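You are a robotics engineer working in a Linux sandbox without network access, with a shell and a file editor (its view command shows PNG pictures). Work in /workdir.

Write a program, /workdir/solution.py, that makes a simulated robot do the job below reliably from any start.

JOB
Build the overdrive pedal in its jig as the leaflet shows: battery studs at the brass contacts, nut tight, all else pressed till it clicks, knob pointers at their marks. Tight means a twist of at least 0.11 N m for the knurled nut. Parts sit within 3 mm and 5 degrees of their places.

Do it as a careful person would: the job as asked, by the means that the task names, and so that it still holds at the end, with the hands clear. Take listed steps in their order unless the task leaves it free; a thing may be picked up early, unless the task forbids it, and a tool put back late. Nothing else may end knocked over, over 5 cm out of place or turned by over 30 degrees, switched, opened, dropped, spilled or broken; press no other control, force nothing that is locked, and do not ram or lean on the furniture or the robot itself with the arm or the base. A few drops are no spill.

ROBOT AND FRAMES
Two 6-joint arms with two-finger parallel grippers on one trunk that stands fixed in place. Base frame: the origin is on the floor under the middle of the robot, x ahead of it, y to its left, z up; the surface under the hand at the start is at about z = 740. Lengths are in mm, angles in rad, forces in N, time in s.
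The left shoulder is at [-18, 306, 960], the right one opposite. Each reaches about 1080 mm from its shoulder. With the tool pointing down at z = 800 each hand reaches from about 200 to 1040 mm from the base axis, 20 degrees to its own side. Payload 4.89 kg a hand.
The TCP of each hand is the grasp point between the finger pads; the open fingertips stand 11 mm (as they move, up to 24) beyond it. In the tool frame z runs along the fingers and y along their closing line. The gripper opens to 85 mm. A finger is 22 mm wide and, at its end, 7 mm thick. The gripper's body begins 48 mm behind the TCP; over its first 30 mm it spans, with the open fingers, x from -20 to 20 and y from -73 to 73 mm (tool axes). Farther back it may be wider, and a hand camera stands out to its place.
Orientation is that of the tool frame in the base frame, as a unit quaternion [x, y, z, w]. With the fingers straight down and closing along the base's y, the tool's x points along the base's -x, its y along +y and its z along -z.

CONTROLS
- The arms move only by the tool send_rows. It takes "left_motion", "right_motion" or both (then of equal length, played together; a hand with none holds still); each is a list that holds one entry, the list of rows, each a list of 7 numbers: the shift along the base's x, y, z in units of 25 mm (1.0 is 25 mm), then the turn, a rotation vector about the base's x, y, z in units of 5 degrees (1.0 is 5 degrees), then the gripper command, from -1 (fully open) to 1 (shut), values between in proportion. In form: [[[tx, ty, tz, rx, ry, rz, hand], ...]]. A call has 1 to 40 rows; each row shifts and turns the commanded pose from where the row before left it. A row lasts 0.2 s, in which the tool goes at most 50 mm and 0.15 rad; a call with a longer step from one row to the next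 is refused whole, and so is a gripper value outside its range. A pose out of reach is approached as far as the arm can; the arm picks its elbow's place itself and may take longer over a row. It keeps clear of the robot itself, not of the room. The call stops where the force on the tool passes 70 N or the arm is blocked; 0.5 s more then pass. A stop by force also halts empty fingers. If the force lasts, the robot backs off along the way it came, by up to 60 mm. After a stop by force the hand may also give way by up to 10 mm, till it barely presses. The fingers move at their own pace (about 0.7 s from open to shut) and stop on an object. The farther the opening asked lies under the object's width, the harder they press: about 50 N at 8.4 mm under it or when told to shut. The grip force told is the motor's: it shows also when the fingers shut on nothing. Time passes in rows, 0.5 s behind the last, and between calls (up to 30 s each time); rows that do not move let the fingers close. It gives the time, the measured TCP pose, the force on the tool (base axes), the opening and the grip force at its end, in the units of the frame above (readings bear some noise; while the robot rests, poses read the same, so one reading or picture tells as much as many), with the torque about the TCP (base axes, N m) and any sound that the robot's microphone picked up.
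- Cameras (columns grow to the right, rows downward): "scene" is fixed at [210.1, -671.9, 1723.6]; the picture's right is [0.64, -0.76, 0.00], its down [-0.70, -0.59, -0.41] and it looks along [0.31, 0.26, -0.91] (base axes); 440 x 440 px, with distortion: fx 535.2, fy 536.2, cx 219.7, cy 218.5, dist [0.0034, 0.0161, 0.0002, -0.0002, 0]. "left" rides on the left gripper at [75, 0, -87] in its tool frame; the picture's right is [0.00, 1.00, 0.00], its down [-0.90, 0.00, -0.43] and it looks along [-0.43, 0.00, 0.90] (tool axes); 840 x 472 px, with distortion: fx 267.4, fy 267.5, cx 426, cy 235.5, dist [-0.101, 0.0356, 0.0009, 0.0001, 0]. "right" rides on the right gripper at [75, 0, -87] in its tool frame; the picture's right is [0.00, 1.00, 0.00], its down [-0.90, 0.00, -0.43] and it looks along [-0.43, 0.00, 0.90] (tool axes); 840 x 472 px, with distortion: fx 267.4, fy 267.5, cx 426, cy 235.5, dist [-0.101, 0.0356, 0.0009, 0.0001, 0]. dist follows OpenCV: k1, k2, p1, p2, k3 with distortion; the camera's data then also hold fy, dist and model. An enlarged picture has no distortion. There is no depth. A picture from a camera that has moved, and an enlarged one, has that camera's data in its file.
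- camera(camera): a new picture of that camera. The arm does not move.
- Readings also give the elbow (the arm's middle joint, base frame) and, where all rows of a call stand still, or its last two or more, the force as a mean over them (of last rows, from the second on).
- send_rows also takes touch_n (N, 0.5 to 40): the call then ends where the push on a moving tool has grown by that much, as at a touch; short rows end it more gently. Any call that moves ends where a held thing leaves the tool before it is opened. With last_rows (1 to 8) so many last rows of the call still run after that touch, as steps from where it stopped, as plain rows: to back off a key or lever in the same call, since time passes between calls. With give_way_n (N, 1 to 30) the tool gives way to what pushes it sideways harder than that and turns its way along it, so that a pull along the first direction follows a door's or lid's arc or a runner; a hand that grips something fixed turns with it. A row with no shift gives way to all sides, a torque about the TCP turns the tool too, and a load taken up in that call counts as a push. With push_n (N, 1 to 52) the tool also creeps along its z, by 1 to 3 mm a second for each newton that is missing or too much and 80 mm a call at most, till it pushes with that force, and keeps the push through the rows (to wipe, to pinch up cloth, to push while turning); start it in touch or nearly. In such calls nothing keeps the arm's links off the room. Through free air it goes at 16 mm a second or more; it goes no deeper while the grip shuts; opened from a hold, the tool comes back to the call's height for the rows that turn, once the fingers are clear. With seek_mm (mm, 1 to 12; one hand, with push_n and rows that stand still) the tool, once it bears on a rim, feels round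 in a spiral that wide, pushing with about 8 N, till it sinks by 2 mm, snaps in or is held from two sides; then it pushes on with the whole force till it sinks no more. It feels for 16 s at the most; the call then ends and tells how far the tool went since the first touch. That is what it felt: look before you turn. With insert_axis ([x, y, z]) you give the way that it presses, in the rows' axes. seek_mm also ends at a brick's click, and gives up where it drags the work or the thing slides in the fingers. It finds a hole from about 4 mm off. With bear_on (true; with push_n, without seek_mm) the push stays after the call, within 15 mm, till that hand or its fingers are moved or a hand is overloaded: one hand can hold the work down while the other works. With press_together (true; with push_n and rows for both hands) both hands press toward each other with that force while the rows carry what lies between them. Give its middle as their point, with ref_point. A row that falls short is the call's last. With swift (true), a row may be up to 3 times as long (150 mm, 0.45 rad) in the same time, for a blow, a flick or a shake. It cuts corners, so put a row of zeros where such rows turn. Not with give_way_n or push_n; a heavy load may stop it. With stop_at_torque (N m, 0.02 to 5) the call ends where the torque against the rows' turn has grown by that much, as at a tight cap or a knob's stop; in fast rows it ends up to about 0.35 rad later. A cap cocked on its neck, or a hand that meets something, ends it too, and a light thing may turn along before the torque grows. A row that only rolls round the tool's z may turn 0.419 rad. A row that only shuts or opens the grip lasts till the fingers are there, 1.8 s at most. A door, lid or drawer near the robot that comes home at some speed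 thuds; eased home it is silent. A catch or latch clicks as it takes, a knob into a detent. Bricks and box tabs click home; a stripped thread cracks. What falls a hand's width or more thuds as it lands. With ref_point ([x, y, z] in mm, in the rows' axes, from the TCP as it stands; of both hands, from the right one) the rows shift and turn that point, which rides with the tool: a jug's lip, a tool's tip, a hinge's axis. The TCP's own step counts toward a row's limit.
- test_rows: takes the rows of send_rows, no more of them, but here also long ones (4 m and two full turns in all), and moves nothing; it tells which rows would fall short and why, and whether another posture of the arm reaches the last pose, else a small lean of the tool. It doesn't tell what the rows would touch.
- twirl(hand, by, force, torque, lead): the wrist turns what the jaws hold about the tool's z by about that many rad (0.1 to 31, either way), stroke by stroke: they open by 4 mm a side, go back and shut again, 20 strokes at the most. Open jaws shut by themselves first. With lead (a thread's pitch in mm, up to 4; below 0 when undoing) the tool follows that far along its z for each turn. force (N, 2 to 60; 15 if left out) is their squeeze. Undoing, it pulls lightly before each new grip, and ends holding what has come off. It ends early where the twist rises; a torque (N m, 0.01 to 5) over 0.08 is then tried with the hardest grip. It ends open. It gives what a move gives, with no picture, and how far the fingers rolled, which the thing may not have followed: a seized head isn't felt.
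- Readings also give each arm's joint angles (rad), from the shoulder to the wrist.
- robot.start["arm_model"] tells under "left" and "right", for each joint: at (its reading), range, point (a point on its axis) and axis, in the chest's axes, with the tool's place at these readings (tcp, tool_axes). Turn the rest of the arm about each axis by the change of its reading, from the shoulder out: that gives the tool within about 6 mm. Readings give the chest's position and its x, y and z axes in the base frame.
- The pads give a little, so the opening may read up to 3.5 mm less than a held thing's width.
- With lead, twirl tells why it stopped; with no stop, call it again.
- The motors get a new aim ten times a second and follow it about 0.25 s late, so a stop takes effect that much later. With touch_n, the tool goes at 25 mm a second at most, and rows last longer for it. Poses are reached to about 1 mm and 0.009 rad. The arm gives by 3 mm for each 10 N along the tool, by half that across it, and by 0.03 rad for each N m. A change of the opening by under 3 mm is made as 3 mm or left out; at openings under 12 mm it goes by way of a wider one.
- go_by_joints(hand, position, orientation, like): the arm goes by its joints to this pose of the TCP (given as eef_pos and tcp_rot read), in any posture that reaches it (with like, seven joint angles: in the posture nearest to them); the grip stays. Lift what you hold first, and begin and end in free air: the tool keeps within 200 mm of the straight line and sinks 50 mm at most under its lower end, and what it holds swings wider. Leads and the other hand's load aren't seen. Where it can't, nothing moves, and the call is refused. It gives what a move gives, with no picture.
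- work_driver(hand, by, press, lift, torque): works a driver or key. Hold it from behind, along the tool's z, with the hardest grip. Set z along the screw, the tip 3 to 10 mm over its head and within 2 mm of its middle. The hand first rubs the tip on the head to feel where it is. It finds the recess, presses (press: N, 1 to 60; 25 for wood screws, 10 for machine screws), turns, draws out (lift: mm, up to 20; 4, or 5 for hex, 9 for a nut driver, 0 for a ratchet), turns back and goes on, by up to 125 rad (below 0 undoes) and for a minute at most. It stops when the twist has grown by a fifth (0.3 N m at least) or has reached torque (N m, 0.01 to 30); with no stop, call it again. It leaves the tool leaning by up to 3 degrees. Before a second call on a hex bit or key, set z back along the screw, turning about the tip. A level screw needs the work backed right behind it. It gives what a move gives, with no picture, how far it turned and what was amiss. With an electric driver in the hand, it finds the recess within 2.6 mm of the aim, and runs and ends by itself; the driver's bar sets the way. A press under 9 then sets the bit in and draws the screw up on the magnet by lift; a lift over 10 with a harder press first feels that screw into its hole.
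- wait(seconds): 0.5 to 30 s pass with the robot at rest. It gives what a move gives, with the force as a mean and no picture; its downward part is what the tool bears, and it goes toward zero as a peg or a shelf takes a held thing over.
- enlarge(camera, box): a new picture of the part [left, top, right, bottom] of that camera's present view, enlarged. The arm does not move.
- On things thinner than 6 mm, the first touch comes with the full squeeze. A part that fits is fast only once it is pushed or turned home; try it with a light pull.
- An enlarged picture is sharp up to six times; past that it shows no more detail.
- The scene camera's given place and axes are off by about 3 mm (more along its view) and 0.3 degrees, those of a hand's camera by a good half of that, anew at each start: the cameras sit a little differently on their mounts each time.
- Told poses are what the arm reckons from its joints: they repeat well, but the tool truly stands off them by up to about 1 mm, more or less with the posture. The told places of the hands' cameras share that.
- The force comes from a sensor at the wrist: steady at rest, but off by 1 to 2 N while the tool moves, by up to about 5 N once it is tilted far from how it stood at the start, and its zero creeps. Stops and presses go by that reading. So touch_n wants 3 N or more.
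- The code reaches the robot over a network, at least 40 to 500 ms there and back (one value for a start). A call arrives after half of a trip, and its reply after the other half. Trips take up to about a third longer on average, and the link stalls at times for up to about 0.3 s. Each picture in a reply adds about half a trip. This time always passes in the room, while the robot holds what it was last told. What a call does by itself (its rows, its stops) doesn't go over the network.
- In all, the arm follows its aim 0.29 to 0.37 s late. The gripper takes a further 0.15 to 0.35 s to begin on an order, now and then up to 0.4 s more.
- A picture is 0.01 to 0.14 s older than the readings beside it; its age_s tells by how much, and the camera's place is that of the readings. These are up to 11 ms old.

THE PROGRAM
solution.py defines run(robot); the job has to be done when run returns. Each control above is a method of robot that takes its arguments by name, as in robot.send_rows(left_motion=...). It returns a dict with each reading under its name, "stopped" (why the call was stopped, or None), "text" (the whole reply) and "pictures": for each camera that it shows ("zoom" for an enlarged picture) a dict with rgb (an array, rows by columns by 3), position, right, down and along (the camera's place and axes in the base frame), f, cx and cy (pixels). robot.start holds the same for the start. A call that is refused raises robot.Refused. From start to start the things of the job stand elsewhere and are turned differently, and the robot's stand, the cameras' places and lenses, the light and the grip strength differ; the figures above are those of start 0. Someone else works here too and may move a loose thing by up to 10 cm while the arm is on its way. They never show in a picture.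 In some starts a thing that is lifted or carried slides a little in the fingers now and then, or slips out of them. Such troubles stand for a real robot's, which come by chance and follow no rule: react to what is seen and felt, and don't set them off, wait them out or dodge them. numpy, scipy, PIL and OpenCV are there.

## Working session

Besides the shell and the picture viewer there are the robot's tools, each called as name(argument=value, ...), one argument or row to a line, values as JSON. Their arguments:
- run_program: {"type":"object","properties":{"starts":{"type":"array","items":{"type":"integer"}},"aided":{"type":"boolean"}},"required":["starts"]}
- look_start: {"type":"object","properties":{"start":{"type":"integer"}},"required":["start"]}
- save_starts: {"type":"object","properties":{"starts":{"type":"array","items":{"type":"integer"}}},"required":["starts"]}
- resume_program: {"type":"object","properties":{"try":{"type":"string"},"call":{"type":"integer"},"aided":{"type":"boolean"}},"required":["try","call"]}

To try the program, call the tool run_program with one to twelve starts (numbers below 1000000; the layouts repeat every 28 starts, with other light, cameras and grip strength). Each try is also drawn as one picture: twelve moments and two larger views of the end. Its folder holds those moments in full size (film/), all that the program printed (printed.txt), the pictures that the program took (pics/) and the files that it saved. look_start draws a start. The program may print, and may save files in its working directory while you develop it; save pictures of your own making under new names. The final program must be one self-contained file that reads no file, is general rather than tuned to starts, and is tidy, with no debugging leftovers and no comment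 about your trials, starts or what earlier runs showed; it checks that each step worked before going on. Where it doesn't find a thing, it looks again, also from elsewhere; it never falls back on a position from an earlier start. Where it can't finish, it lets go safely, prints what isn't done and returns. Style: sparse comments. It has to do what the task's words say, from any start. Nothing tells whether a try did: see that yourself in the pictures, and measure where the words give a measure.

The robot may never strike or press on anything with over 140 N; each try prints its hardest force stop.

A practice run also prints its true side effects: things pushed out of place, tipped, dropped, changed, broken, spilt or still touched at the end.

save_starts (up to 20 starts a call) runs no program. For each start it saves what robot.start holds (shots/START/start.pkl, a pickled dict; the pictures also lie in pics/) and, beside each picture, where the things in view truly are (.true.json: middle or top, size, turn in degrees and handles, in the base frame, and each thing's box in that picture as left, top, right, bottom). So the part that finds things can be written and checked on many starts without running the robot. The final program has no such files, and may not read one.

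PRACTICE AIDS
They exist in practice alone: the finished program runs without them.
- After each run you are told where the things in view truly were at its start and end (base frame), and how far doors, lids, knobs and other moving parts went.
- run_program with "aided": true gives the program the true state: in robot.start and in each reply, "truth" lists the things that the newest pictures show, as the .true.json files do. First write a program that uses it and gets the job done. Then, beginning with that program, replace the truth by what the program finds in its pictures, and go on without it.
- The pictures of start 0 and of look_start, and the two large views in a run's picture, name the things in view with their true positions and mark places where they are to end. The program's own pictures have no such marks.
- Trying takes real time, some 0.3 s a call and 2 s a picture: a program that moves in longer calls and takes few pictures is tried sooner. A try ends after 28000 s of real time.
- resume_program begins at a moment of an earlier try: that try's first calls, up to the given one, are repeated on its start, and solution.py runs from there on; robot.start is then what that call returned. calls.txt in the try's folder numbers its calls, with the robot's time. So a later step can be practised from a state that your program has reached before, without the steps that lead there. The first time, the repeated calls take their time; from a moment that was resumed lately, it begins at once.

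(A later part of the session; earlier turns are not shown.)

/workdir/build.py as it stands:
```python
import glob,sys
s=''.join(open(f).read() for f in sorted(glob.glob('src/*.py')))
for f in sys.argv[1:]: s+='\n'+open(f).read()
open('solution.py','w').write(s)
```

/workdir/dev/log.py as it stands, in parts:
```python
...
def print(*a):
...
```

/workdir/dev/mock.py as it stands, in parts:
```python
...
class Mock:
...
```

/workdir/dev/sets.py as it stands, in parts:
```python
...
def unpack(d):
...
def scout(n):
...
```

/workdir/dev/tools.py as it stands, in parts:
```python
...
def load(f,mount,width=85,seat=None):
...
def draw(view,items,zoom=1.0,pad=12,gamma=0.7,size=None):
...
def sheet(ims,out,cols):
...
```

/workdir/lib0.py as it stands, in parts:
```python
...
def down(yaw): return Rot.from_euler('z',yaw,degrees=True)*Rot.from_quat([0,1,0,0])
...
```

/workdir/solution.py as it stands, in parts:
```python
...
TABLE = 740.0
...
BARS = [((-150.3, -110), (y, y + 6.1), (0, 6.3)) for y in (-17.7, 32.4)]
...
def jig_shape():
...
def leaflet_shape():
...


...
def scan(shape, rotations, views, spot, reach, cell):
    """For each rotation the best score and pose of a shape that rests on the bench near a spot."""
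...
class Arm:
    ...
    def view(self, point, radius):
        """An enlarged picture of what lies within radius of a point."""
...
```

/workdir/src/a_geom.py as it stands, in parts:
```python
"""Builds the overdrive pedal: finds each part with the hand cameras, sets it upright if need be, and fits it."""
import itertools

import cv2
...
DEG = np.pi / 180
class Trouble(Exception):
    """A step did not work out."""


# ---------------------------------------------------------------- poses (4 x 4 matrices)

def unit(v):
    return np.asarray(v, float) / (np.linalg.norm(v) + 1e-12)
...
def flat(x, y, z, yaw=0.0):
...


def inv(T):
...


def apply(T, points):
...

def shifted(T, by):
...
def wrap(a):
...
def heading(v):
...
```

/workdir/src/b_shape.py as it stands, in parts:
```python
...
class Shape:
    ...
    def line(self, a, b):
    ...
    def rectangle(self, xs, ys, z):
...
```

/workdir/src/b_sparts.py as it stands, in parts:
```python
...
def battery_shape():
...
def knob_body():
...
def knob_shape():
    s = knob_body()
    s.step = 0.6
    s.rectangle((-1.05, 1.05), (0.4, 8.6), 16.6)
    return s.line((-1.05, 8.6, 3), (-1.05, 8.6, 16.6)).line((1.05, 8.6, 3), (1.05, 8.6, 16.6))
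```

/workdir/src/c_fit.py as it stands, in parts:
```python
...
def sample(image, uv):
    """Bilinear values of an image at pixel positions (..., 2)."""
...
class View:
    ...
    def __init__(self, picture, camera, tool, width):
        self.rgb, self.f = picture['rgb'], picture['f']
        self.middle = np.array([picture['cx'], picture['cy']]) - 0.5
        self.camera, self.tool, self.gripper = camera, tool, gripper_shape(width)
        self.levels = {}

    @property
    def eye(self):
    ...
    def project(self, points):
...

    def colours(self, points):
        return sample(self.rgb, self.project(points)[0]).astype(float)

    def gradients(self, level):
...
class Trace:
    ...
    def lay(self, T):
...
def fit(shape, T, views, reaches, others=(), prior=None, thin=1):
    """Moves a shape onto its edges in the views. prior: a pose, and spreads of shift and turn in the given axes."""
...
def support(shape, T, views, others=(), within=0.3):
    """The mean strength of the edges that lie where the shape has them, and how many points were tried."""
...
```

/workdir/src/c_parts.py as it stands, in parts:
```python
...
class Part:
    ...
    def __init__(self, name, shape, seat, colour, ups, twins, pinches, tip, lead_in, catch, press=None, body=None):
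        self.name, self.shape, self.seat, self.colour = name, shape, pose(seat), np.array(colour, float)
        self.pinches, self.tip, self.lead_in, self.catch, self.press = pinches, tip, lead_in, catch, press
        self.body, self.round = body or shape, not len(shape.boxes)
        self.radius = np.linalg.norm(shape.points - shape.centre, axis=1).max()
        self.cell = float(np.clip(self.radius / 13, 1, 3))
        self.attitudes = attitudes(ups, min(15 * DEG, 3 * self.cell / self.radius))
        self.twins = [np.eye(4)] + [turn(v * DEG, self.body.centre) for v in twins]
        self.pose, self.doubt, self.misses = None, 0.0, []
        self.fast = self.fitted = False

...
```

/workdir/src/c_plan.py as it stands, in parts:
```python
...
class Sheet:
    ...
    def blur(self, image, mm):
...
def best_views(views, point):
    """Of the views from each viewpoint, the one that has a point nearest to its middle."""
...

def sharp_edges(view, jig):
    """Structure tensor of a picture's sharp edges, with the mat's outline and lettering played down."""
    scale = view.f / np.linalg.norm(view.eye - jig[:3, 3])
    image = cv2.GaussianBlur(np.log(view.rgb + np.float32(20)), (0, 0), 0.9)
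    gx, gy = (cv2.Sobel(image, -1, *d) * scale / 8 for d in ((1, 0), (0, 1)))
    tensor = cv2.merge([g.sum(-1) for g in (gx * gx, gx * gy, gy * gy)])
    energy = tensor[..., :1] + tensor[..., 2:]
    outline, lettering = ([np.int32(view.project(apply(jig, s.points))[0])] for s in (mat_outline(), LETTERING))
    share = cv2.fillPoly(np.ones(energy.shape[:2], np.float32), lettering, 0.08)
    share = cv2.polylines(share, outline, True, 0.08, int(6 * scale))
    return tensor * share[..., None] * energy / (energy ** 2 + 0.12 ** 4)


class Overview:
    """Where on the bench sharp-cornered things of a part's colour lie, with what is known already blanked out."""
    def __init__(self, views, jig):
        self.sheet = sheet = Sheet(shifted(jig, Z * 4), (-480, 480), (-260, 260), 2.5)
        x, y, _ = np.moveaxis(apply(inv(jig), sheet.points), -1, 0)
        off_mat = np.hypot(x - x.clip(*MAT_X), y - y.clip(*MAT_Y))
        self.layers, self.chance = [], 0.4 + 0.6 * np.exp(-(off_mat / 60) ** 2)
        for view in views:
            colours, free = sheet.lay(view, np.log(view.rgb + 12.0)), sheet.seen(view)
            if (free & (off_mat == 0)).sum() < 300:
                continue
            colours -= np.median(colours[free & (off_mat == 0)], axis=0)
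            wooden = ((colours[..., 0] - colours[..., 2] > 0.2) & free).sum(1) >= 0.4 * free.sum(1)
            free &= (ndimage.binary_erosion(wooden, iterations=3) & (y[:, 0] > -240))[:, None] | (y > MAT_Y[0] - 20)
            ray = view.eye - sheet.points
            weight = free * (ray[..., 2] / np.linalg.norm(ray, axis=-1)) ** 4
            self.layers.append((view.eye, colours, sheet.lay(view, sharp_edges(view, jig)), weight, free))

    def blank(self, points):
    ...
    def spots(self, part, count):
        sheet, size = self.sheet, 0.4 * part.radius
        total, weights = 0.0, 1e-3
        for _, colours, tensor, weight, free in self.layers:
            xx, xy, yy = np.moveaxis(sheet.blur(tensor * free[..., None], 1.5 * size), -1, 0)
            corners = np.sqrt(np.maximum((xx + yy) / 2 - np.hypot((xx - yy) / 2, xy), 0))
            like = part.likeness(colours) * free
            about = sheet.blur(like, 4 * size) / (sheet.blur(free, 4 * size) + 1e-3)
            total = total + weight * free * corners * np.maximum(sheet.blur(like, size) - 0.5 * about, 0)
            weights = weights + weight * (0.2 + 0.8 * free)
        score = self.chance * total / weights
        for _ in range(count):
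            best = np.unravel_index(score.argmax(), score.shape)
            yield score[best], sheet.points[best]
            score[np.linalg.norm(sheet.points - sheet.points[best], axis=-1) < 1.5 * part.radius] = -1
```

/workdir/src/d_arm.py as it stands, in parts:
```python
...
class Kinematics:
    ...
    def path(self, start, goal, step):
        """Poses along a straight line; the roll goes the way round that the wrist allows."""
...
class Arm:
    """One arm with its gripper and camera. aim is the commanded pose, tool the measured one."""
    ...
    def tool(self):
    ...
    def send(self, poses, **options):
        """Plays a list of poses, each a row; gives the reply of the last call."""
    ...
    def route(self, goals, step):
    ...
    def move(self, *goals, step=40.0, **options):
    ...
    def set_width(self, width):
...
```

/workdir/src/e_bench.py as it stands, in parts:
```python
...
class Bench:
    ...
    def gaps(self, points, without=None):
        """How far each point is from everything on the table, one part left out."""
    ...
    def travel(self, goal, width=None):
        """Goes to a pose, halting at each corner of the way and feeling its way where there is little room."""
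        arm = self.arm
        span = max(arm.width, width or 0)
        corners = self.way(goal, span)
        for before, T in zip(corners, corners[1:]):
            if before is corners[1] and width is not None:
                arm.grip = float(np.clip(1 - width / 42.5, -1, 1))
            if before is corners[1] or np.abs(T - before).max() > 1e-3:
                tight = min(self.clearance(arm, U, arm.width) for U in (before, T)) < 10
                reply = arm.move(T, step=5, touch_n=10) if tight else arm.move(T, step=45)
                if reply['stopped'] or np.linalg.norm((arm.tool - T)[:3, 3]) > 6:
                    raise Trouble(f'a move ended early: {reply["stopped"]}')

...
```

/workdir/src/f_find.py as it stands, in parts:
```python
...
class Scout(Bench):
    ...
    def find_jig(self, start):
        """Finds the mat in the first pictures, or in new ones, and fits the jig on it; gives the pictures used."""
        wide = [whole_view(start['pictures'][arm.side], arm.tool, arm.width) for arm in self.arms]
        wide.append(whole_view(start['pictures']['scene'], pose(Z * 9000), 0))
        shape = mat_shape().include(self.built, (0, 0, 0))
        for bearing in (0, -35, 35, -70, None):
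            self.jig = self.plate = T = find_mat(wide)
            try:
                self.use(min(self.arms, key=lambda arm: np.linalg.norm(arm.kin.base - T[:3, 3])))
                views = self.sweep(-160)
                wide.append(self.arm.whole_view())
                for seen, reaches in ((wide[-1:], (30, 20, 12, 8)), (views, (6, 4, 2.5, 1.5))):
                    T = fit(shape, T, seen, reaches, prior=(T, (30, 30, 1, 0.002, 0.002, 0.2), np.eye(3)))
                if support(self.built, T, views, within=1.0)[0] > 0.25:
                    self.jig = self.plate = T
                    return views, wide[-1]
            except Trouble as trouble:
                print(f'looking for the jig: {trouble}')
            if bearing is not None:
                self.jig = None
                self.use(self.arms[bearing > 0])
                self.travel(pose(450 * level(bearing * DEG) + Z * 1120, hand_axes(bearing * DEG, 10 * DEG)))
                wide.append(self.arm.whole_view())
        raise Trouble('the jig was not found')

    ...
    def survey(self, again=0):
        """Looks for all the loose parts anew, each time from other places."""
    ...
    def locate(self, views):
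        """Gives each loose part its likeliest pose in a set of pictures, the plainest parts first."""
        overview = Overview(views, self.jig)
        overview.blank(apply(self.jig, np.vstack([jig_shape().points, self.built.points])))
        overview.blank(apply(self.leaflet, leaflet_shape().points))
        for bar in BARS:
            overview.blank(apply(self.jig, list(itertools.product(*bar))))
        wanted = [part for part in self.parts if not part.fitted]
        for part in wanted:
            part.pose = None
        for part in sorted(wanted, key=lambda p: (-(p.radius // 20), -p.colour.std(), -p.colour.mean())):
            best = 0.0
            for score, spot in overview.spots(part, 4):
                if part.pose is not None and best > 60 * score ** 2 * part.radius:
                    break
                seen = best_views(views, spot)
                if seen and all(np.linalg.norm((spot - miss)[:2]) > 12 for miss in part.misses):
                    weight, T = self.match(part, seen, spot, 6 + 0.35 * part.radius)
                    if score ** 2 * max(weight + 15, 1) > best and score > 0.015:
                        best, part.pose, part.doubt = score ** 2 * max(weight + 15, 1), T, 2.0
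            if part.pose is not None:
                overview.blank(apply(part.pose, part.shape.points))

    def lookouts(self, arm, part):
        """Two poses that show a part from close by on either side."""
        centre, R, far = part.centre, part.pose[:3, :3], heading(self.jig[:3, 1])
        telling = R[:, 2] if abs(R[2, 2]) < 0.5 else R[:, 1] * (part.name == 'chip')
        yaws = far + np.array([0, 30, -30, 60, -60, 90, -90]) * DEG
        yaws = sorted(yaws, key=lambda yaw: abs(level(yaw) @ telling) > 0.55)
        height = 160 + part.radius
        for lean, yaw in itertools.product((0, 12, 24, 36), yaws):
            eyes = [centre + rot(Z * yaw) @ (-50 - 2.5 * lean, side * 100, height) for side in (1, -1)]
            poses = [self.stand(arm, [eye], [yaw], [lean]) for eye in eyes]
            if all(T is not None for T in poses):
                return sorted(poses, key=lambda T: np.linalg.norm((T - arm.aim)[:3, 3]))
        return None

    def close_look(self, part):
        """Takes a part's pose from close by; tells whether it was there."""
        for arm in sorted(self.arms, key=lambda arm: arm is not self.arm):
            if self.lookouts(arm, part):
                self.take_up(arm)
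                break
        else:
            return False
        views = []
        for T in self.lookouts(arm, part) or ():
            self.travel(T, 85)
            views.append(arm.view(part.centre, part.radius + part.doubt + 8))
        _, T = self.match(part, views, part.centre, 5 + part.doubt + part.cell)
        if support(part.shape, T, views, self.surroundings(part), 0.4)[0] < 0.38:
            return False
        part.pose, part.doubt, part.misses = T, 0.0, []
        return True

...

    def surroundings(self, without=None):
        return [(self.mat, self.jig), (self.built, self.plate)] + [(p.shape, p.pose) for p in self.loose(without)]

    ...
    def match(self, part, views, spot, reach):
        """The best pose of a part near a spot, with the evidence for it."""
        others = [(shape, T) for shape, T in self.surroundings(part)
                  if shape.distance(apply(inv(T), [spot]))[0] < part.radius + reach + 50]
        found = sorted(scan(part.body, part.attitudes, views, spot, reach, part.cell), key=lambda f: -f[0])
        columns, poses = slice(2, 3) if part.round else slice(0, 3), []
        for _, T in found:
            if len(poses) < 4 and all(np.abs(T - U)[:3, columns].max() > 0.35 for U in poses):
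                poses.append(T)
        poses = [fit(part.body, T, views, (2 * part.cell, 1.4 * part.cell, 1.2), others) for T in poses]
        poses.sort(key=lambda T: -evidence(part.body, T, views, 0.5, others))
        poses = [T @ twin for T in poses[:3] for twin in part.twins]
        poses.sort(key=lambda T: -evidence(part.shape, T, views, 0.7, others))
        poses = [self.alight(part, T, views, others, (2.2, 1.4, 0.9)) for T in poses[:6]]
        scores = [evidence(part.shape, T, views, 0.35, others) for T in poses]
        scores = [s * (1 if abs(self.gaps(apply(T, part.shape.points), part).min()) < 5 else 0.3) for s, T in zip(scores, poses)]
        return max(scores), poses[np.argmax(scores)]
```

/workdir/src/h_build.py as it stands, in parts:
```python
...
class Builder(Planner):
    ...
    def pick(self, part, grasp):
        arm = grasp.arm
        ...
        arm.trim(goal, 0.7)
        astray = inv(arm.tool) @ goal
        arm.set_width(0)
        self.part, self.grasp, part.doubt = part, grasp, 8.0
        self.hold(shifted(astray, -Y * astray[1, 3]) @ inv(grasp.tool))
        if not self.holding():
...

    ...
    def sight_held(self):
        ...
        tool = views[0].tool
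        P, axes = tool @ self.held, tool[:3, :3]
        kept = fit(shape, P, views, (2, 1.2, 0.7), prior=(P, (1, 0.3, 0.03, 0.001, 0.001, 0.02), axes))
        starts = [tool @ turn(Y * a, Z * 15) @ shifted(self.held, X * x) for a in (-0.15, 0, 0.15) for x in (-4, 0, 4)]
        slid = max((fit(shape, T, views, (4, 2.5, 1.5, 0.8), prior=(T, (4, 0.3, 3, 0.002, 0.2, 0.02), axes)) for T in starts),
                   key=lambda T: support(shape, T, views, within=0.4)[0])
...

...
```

View /workdir/tmp/m.png

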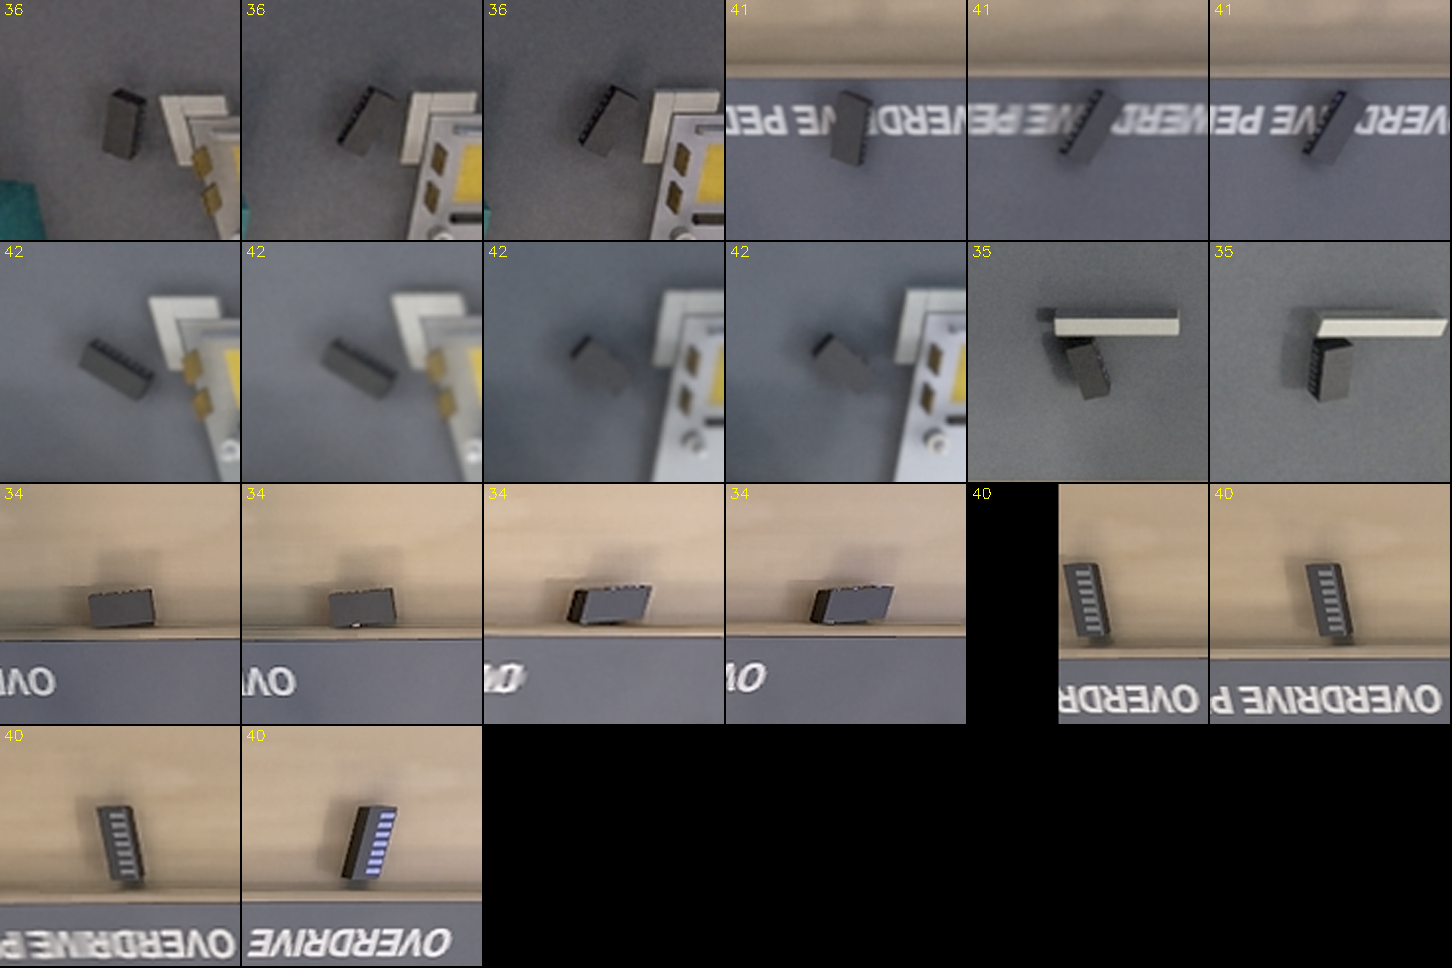

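```bash
cd /workdir && python3 - <<'E'
s=open('src/c_fit.py').read()
s=s.replace('''    def colours(self, points):
        return sample(self.rgb, self.project(points)[0]).astype(float)
''','''    def dimmed(self):
        """The view with all that is brighter than its surroundings levelled, which brings dark things out."""
        if self.dim is None:
            shrink = min(0.4 * (self.eye[2] - TABLE) / self.f, 1)
            around = cv2.medianBlur(cv2.resize(self.rgb, None, fx=shrink, fy=shrink, interpolation=cv2.INTER_AREA), 17)
            self.dim = copy.copy(self)
            self.dim.rgb = np.minimum(self.rgb, cv2.convertScaleAbs(cv2.resize(around, self.rgb.shape[1::-1]), alpha=1.15))
            self.dim.levels = {}
        return self.dim
''').replace("        self.levels = {}\n\n    @property","        self.levels, self.dim = {}, None\n\n    @property")
open('src/c_fit.py','w').write(s)
s=open('src/a_geom.py').read().replace("import itertools\n","import copy\nimport itertools\n"); open('src/a_geom.py','w').write(s)
s=open('src/c_plan.py').read()
s=s.replace('''def sharp_edges(view, jig):
    """Structure tensor of a picture's sharp edges, with the mat's outline and lettering played down."""''','''def sharp_edges(view, jig, letters):
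    """Structure tensor of a picture's sharp edges; the mat's outline is played down, its lettering weighs as given."""''')
s=s.replace("lettering, 0.08)\n    share = cv2.polylines","lettering, letters)\n    share = cv2.polylines")
s=s.replace('''            self.layers.append((view.eye, colours, sheet.lay(view, sharp_edges(view, jig)), weight, free))''',
'''            tensors = [sheet.lay(view, sharp_edges(v, jig, letters)) for v, letters in ((view, 0.08), (view.dimmed(), 0.6))]
            self.layers.append((view.eye, colours, tensors, weight, free))''')
s=s.replace("for _, colours, tensor, weight, free in self.layers:\n            xx, xy, yy = np.moveaxis(sheet.blur(tensor *","for _, colours, tensors, weight, free in self.layers:\n            xx, xy, yy = np.moveaxis(sheet.blur(tensors[part.dark] *")
open('src/c_plan.py','w').write(s)
s=open('src/c_parts.py').read()
s=s.replace("        self.body, self.round = body or shape, not len(shape.boxes)\n","        self.body, self.round, self.dark = body or shape, not len(shape.boxes), max(colour) < 60\n")
open('src/c_parts.py','w').write(s)
s=open('src/f_find.py').read()
s=s.replace('''        found = sorted(scan(part.body, part.attitudes, views, spot, reach, part.cell), key=lambda f: -f[0])
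''','''        views = [view.dimmed() if part.dark else view for view in views]
        found = sorted(scan(part.body, part.attitudes, views, spot, reach, part.cell), key=lambda f: -f[0])
''')
open('src/f_find.py','w').write(s)
E
grep -n "\.colours(" src/*.py; python3 build.py
cat > tmp/t33.py <<'E'
# chip proposals and matches
from dev.sets import *
import solution as S
for n in [int(a) for a in sys.argv[1:]] or FILES:
    B,D=scout(n); views=[unpack(d) for d in D['survey']]; ov=Overview(views,B.jig)
    ov.blank(apply(B.jig,np.vstack([jig_shape().points,B.built.points]))); ov.blank(apply(B.leaflet,leaflet_shape().points))
    for bar in BARS: ov.blank(apply(B.jig,list(itertools.product(*bar))))
    chip=B.parts[1]; t=D['truth'][LONG['chip']]
    for p in B.parts:
        if p is not chip: p.pose,p.doubt=D['located'][p.name],2.; ov.blank(apply(p.pose,p.shape.points))
    out=[]
    for score,spot in ov.spots(chip,5):
        seen=best_views(views,spot); w,T=B.match(chip,seen,spot,6+0.35*chip.radius) if seen else (0,None)
        out.append(f"{'*' if np.linalg.norm((spot-t['centre'])[:2])<12 else ''}{score:.3f}/{w:.0f}"+(f"(e{err(chip,T,t)[0]:.0f})" if np.linalg.norm((spot-t['centre'])[:2])<12 else ''))
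    C=D['close']['chip']; chip.pose=C['prior']; vs=[unpack(d) for d in C['views']]
    _,T=B.match(chip,vs,chip.centre,8)
    print(n,' '.join(out),'| close',np.round(err(chip,T,C['truth']),1),'%.2f %d'%support(chip.shape,T,vs,B.surroundings(chip),0.4),flush=True)
E
export OMP_NUM_THREADS=1; (./py tmp/t33.py 28 29 30 31 32 33 34 35 36 37 > tmp/a.txt &  ./py tmp/t33.py 38 39 40 41 42 43 44 45 46 > tmp/b.txt; wait); cat tmp/a.txt tmp/b.txt
```

```text
28 *0.107/28(e2) *0.069/28(e2) 0.060/-4 0.048/0 0.031/1 | close [0.3 0.  0.6] 0.67 332
29 0.176/42 *0.137/43(e1) 0.103/42 0.066/-64 0.045/-70 | close [0.2 0.  0.6] 0.58 332
30 *0.157/-33(e1) 0.077/-71 0.053/-53 0.045/-3 0.042/0 | close [1. 0. 1.] 0.45 332
31 *0.167/16(e1) 0.086/-32 0.080/-31 0.062/-27 0.048/-35 | close [ 0.6  0.  -0.1] 0.53 324
32 *0.087/76(e1) 0.076/15 0.063/-7 0.052/14 0.050/15 | close [ 0.7 -0.   0. ] 0.67 322
33 *0.129/8(e1) *0.119/8(e1) 0.041/-9 0.038/-3 0.032/7 | close [0.7 0.  0.5] 0.58 332
34 *0.112/43(e0) 0.054/53 0.048/-6 0.045/5 0.041/-22 | close [0.8 0.  0.1] 0.77 201
35 *0.158/30(e1) 0.097/-1 0.088/1 0.080/0 0.071/5 | close [0.6 0.  0.7] 0.58 321
36 *0.137/-17(e0) *0.108/-19(e1) 0.072/-10 0.070/-8 0.043/-76 | close [0.5 0.  0.6] 0.50 320
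37 *0.120/14(e1) 0.037/19 0.033/-51 0.027/1 0.026/-4 | close [0.7 0.  0.7] 0.65 325
38 *0.161/24(e1) *0.101/24(e1) 0.078/15 0.075/-11 0.054/16 | close [1.1 0.  0. ] 0.49 320
39 *0.134/14(e2) 0.065/14 0.054/15 0.047/-1 0.045/-38 | close [1.1 0.  0.6] 0.58 332
40 *0.147/204(e2) 0.071/18 0.057/77 0.045/4 0.043/-43 | close [ 1.6 -0.   0. ] 0.81 332
41 *0.135/-7(e2) 0.093/-4 0.040/-1 0.034/-4 0.032/-1 | close [0.7 0.  0.1] 0.67 332
42 *0.123/-30(e2) 0.070/-32 0.070/-1 0.064/8 *0.049/-31(e2) | close [ 1.1  0.  -0.6] 0.64 326
43 *0.139/-3(e1) 0.089/-4 0.086/-52 0.062/-7 0.057/-5 | close [0.5 0.  0.7] 0.57 332
44 *0.154/20(e1) 0.112/-47 0.054/-9 0.048/-3 0.041/-51 | close [1.2 0.  0.2] 0.51 321
45 *0.137/19(e2) 0.056/-3 *0.045/20(e3) 0.044/-3 0.036/-60 | close [1.  0.  0.6] 0.69 320
46 *0.137/45(e1) 0.075/25 0.049/-4 0.036/-9 0.036/-7 | close [0.8 0.  0. ] 0.66 332
```

```bash
cd /workdir && python3 - <<'E'
s=open('src/f_find.py').read()
a=s.index("            best = 0.0\n            for score, spot in overview.spots"); b=s.index("    def lookouts")
s=s[:a]+'''            spots = [(score, spot) for score, spot in overview.spots(part, 6) if score > 0.015 and best_views(views, spot)
                     and sum(np.linalg.norm((spot - miss)[:2]) < 12 for miss in part.misses) < 2]
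            guesses = []
            for score, spot in spots[:4]:
                if score > 0.4 * spots[0][0]:
                    weight, T = self.match(part, best_views(views, spot), spot, 6 + 0.35 * part.radius)
                    guesses.append((score ** 2 * (max(weight, 0) + 30), T))
            part.guesses = [T for _, T in sorted(guesses, key=lambda guess: -guess[0])]
            if part.guesses:
                part.pose, part.doubt = part.guesses.pop(0), 2.0
                overview.blank(apply(part.pose, part.shape.points))

'''+s[b:]
a=s.index("        if support(part.shape, T, views, self.surroundings(part), 0.4)[0] < 0.38:"); b=s.index("    def surroundings")
s=s[:a]+'''        seen, count = support(part.shape, T, views, self.surroundings(part), 0.4)
        if seen < 0.37 or count < 0.5 * support(part.shape, T, views)[1] or self.gaps(apply(T, part.shape.points), part).min() < -6:
            return False
        part.pose, part.doubt, part.guesses, part.misses = T, 0.0, [], []
        return True

    def inspect(self, part):
        """Makes sure of a part's pose, searching for it if it is not where it was."""
        for again in range(5):
            if again:
                self.survey(again - 1)
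            while part.pose is not None:
                if self.close_look(part):
                    return
                part.misses.append(part.centre)
                part.pose, part.doubt = part.guesses.pop(0) if part.guesses else None, 5.0
        raise Lost('it was not found')

'''+s[b:]
open('src/f_find.py','w').write(s)
s=open('src/c_parts.py').read()
s=s.replace("self.pose, self.doubt, self.misses = None, 0.0, []","self.pose, self.doubt, self.guesses, self.misses = None, 0.0, [], []")
open('src/c_parts.py','w').write(s)
s=open('src/a_geom.py').read()
s=s.replace('''    """A step did not work out."""
''','''    """A step did not work out."""


class Lost(Trouble):
    """A part is nowhere to be seen."""
''')
open('src/a_geom.py','w').write(s)
s=open('src/h_build.py').read()
s=s.replace('''            except Trouble as trouble:
                print(f'{part.name}: {trouble}')
                self.setbacks''','''            except Lost:
                raise Trouble(f'the {part.name} was not found')
            except Trouble as trouble:
                print(f'{part.name}: {trouble}')
                self.setbacks''')
open('src/h_build.py','w').write(s)
s=open('src/e_bench.py').read()
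s=s.replace("reply = arm.move(T, step=5, touch_n=10) if tight else arm.move(T, step=45)","reply = arm.move(T, step=5, touch_n=10) if tight else arm.send(arm.route([T], 45) + [T])")
open('src/e_bench.py','w').write(s)
E
python3 build.py
cat > tmp/t34.py <<'E'
from dev.sets import *
ims=[]
for n,name in ((33,'yellow knob'),(38,'yellow knob'),(38,'blue knob'),(36,'yellow knob'),(44,'battery')):
    B,D=scout(n)
    for p in B.parts: p.pose,p.doubt=D['close'][p.name]['prior'],2.
    p=next(p for p in B.parts if p.name==name); C=D['close'][name]; vs=[unpack(d) for d in C['views']]
    _,T=B.match(p,vs,p.centre,8); print(n,name,err(p,T,C['truth']))
    for v in vs: ims+=[draw(v,[(p.shape,T)],size=330,pad=25)]
sheet(ims,'tmp/m.png',4)
E
./py tmp/t34.py
```

```text
33 yellow knob (np.float64(0.7098160084981164), np.float64(0.028319454082843018), np.float64(3.8577053625330677))
38 yellow knob (np.float64(1.1818344185815537), np.float64(0.007103083085500802), np.float64(4.012346523970706))
38 blue knob (np.float64(0.7037384875973655), np.float64(0.01282710949489328), np.float64(-2.5357971237123422))
36 yellow knob (np.float64(0.8618840233330406), np.float64(0.01720738990865057), np.float64(3.2641001759180597))
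44 battery (np.float64(1.80710162676792), np.float64(0.02208555121396691), np.float64(0.10395019727846488))
```

View /workdir/tmp/m.png

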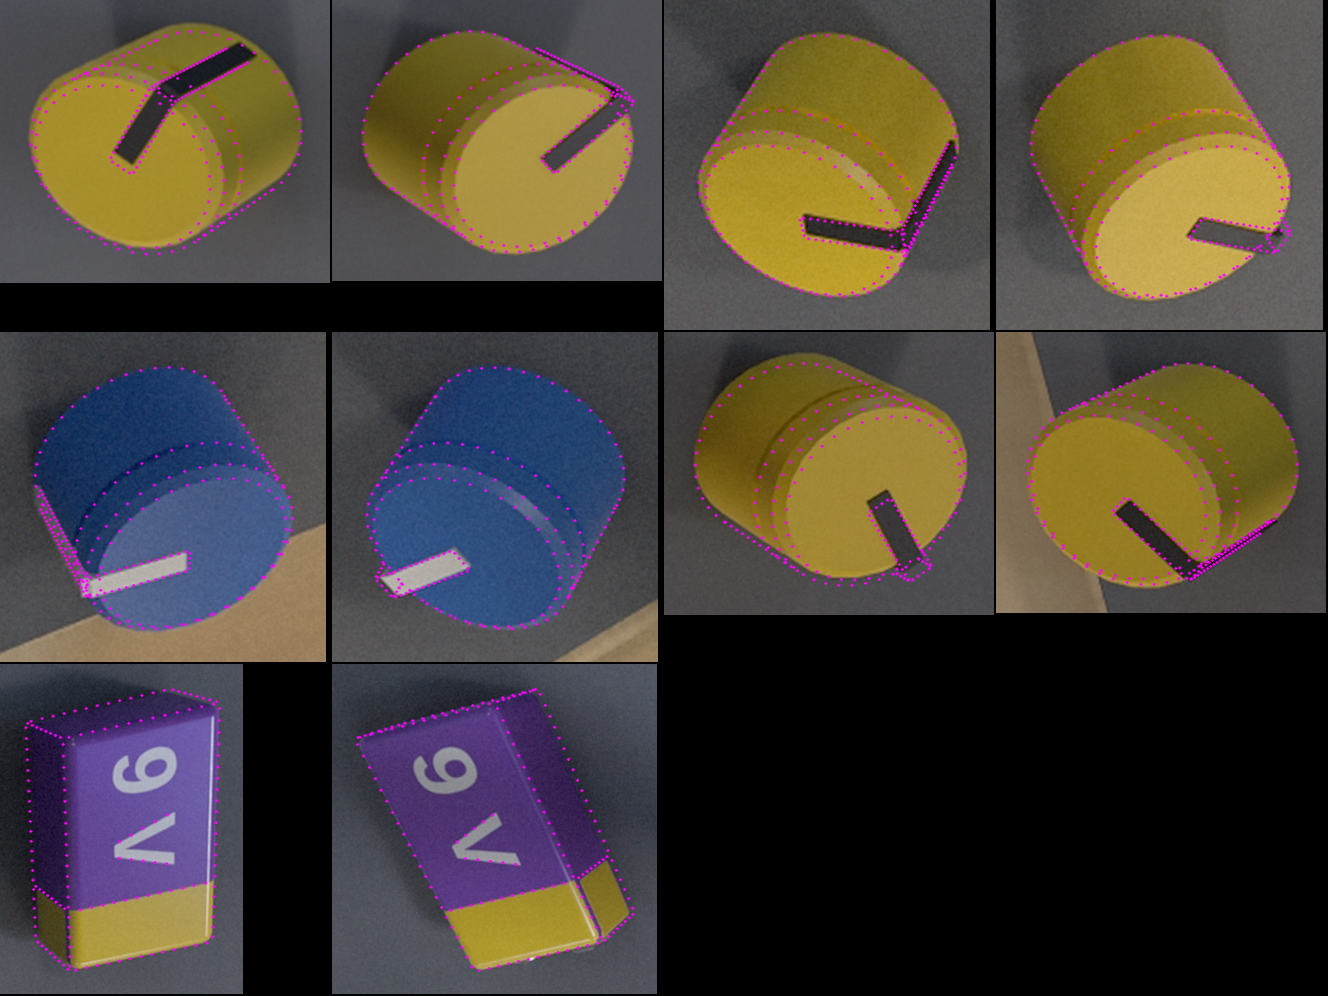

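```bash
cd /workdir && cat > tmp/t35.py <<'E'
from dev.sets import *
import os
F='tmp/knobs.pkl'
if not os.path.exists(F):
    L=[]
    for n in FILES:
        B,D=scout(n)
        for p in B.parts: p.pose,p.doubt=D['close'][p.name]['prior'],2.
        for p in B.parts[6:]+[B.parts[2]]:
            C=D['close'][p.name]
            if C['truth']['tilt']: continue
            _,T=B.match(p,[unpack(d) for d in C['views']],p.centre,8); L.append((n,p.name,T,C))
    pickle.dump(L,open(F,'wb'))
L=[(n,name,T,C['truth'],[unpack(d) for d in C['views']]) for n,name,T,C in pickle.load(open(F,'rb')) if 'knob' in name]
def make(w,top,out,y0=0.4):
    s=knob_body(); s.step=0.6; s.rectangle((-w,w),(y0,out),top)
    return s.line((-w,out,3),(-w,out,top)).line((w,out,3),(w,out,top))
for P in ((1.05,16.6,8.6),(0.9,16.6,8.6),(0.8,16.6,8.6),(0.9,16.2,8.3),(0.8,16.2,8.3),(0.9,16.4,8.4),(0.9,16.1,8.1),(0.9,16.4,8.6)):
    s=make(*P); E={}
    for n,name,T,t,vs in L:
        for v in vs:
            U=fit(s,T,[v],(1.5,1,0.6,0.4),prior=(T,(2,2,0.03,0.001,0.001,0.1),np.eye(3)))
            E.setdefault(name,[]).append((np.degrees(wrap(heading(U[:3,0])-t['yaw']*DEG)),support(s,U,[v],within=0.2)[0]))
    print(P,[(k[:3],'sd %.2f max %.1f sup %.3f'%(np.sqrt(np.mean(np.array(e)[:,0]**2)),np.abs(np.array(e)[:,0]).max(),np.mean(np.array(e)[:,1]))) for k,e in E.items()],flush=True)
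E
./py tmp/t35.py
```

```text
(1.05, 16.6, 8.6) [('red', 'sd 1.26 max 3.2 sup 0.607'), ('yel', 'sd 2.37 max 4.8 sup 0.600'), ('blu', 'sd 1.52 max 4.5 sup 0.590')]
(0.9, 16.6, 8.6) [('red', 'sd 1.47 max 4.6 sup 0.590'), ('yel', 'sd 2.54 max 6.3 sup 0.613'), ('blu', 'sd 1.69 max 5.1 sup 0.570')]
(0.8, 16.6, 8.6) [('red', 'sd 1.63 max 3.7 sup 0.555'), ('yel', 'sd 2.56 max 7.4 sup 0.587'), ('blu', 'sd 2.09 max 6.0 sup 0.535')]
(0.9, 16.2, 8.3) [('red', 'sd 1.38 max 3.0 sup 0.579'), ('yel', 'sd 0.81 max 1.9 sup 0.623'), ('blu', 'sd 1.33 max 2.5 sup 0.560')]
(0.8, 16.2, 8.3) [('red', 'sd 2.20 max 4.5 sup 0.547'), ('yel', 'sd 1.50 max 3.3 sup 0.593'), ('blu', 'sd 2.04 max 4.1 sup 0.527')]
(0.9, 16.4, 8.4) [('red', 'sd 1.28 max 4.3 sup 0.584'), ('yel', 'sd 1.43 max 2.9 sup 0.621'), ('blu', 'sd 1.34 max 4.4 sup 0.565')]
(0.9, 16.1, 8.1) [('red', 'sd 1.86 max 5.3 sup 0.575'), ('yel', 'sd 0.93 max 2.4 sup 0.618'), ('blu', 'sd 1.45 max 4.7 sup 0.557')]
(0.9, 16.4, 8.6) [('red', 'sd 0.84 max 2.2 sup 0.597'), ('yel', 'sd 1.65 max 4.3 sup 0.621'), ('blu', 'sd 0.87 max 2.7 sup 0.576')]
```

```bash
cd /workdir && cat > tmp/t36.py <<'E'
from dev.sets import *
L=[(n,name,T,C['truth'],[unpack(d) for d in C['views']]) for n,name,T,C in pickle.load(open('tmp/knobs.pkl','rb')) if 'knob' in name and (name[0]=='y')==(sys.argv[1]=='y')]
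def make(w,top,out,side,y0=0.4):
    s=knob_body(); s.step=0.6; s.rectangle((-w,w),(y0,out),top)
    return s.line((-w,out,3),(-w,out,top)).line((w,out,3),(w,out,top)) if side else s
R=[]
for P in itertools.product((0.9,1.0) if sys.argv[1]=='y' else (1.0,1.1),(16.05,16.2,16.35),(8.2,8.35,8.5),(0,1)):
    s=make(*P); E=[]
    for n,name,T,t,vs in L[::1 if sys.argv[1]=='y' else 2]:
        for v in vs:
            U=fit(s,T,[v],(1.5,1,0.6,0.4),prior=(T,(2,2,0.03,0.001,0.001,0.1),np.eye(3)))
            E.append(np.degrees(wrap(heading(U[:3,0])-t['yaw']*DEG)))
    R.append((round(np.sqrt(np.mean(np.square(E))),2),round(np.abs(E).max(),1),P))
for r in sorted(R)[:8]: print(sys.argv[1],*r)
print([r for r in sorted(R) if r[2][3]==0][0])
E
export OMP_NUM_THREADS=1; (./py tmp/t36.py y > tmp/a.txt & ./py tmp/t36.py w > tmp/b.txt; wait); cat tmp/a.txt tmp/b.txt
```

```text
y 0.38 0.9 (1.0, 16.05, 8.35, 1)
y 0.42 0.9 (1.0, 16.2, 8.2, 0)
y 0.43 0.9 (1.0, 16.05, 8.5, 0)
y 0.46 1.3 (0.9, 16.2, 8.2, 0)
y 0.47 0.9 (1.0, 16.2, 8.35, 0)
y 0.47 1.0 (1.0, 16.2, 8.5, 0)
y 0.48 1.1 (1.0, 16.05, 8.35, 0)
y 0.52 1.2 (1.0, 16.05, 8.2, 0)
(np.float64(0.42), np.float64(0.9), (1.0, 16.2, 8.2, 0))
w 0.41 0.9 (1.0, 16.35, 8.2, 0)
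w 0.43 0.9 (1.0, 16.35, 8.35, 0)
w 0.48 1.1 (1.1, 16.35, 8.35, 0)
w 0.48 1.2 (1.1, 16.35, 8.2, 0)
w 0.5 1.3 (1.0, 16.35, 8.5, 0)
w 0.58 1.2 (1.1, 16.35, 8.5, 0)
w 0.6 1.4 (1.1, 16.2, 8.5, 0)
w 0.63 1.3 (1.0, 16.2, 8.5, 0)
(np.float64(0.41), np.float64(0.9), (1.0, 16.35, 8.2, 0))
```

```bash
cd /workdir && python3 - <<'E'
s=open('src/b_sparts.py').read()
a=s.index("    s.rectangle((-1.05, 1.05)")
s=s[:a]+'''    s.rectangle((-1, 1), (0.4, 8.3), 16.25)
    s.step = 3.0
    return s.line((-1, 8.4, 3), (-1, 8.4, 15)).line((1, 8.4, 3), (1, 8.4, 15))


'''
open('src/b_sparts.py','w').write(s)
s=open('src/h_build.py').read()
s=s.replace('''        astray = inv(arm.tool) @ goal
        arm.set_width(0)
''','''        arm.set_width(0)
        astray = inv(arm.tool) @ goal
''')
s=s.replace("prior=(P, (1, 0.3, 0.03, 0.001, 0.001, 0.02), axes))","prior=(P, (1, 0.4, 0.03, 0.001, 0.001, spin), axes))")
s=s.replace("(4, 0.3, 3, 0.002, 0.2, 0.02), axes))","(4, 0.4, 3, 0.002, 0.2, spin), axes))")
s=s.replace("P, axes = tool @ self.held, tool[:3, :3]\n","P, axes, spin = tool @ self.held, tool[:3, :3], 0.1 if self.part.round else 0.02\n")
open('src/h_build.py','w').write(s)
E
python3 build.py
cat > tmp/t37.py <<'E'
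from dev.sets import *
s=knob_shape(); E=[]
for n,name,T,C in pickle.load(open('tmp/knobs.pkl','rb')):
    if 'knob' in name:
        for d in C['views']:
            U=fit(s,T,[unpack(d)],(1.5,1,0.6,0.4),prior=(T,(2,2,0.03,0.001,0.001,0.1),np.eye(3))); E.append(np.degrees(wrap(heading(U[:3,0])-C['truth']['yaw']*DEG)))
print(np.std(E),np.abs(E).max())
m=Mock(1); A=Arm(m,'right',m.r); seat=shifted(A.told_mount,np.array([0.82,-1.29,0.59]))
fs=sorted(glob.glob('runs/017_start1/pics/*zoom.png')); calls=[l for l in open('runs/017_start1/log.txt') if 'enlarge' in l]
print(len(fs),len(calls)); ims=[]; b=battery_shape()
for k,P,Q,w in (('#86',flat(422.04,-470.35,771.29,-90.4*DEG),flat(420.67,-470.95,768.67,-89.6*DEG),44),('#102',flat(423.88,-470.52,772.19,-90.4*DEG),flat(425.5,-470.65,770.04,-90.4*DEG),45.6)):
    f=fs[[i for i,l in enumerate(calls) if k+' ' in l][0]]; v=load(f,A.told_mount,w,seat)
    ims+=[draw(v,[(b,P)],size=600,pad=30),draw(v,[(b,Q)],size=600,pad=30)]
sheet(ims,'tmp/m.png',2)
E
./py tmp/t37.py
```

```text
0.6176103754077236 1.5161937264205902
84 84
```

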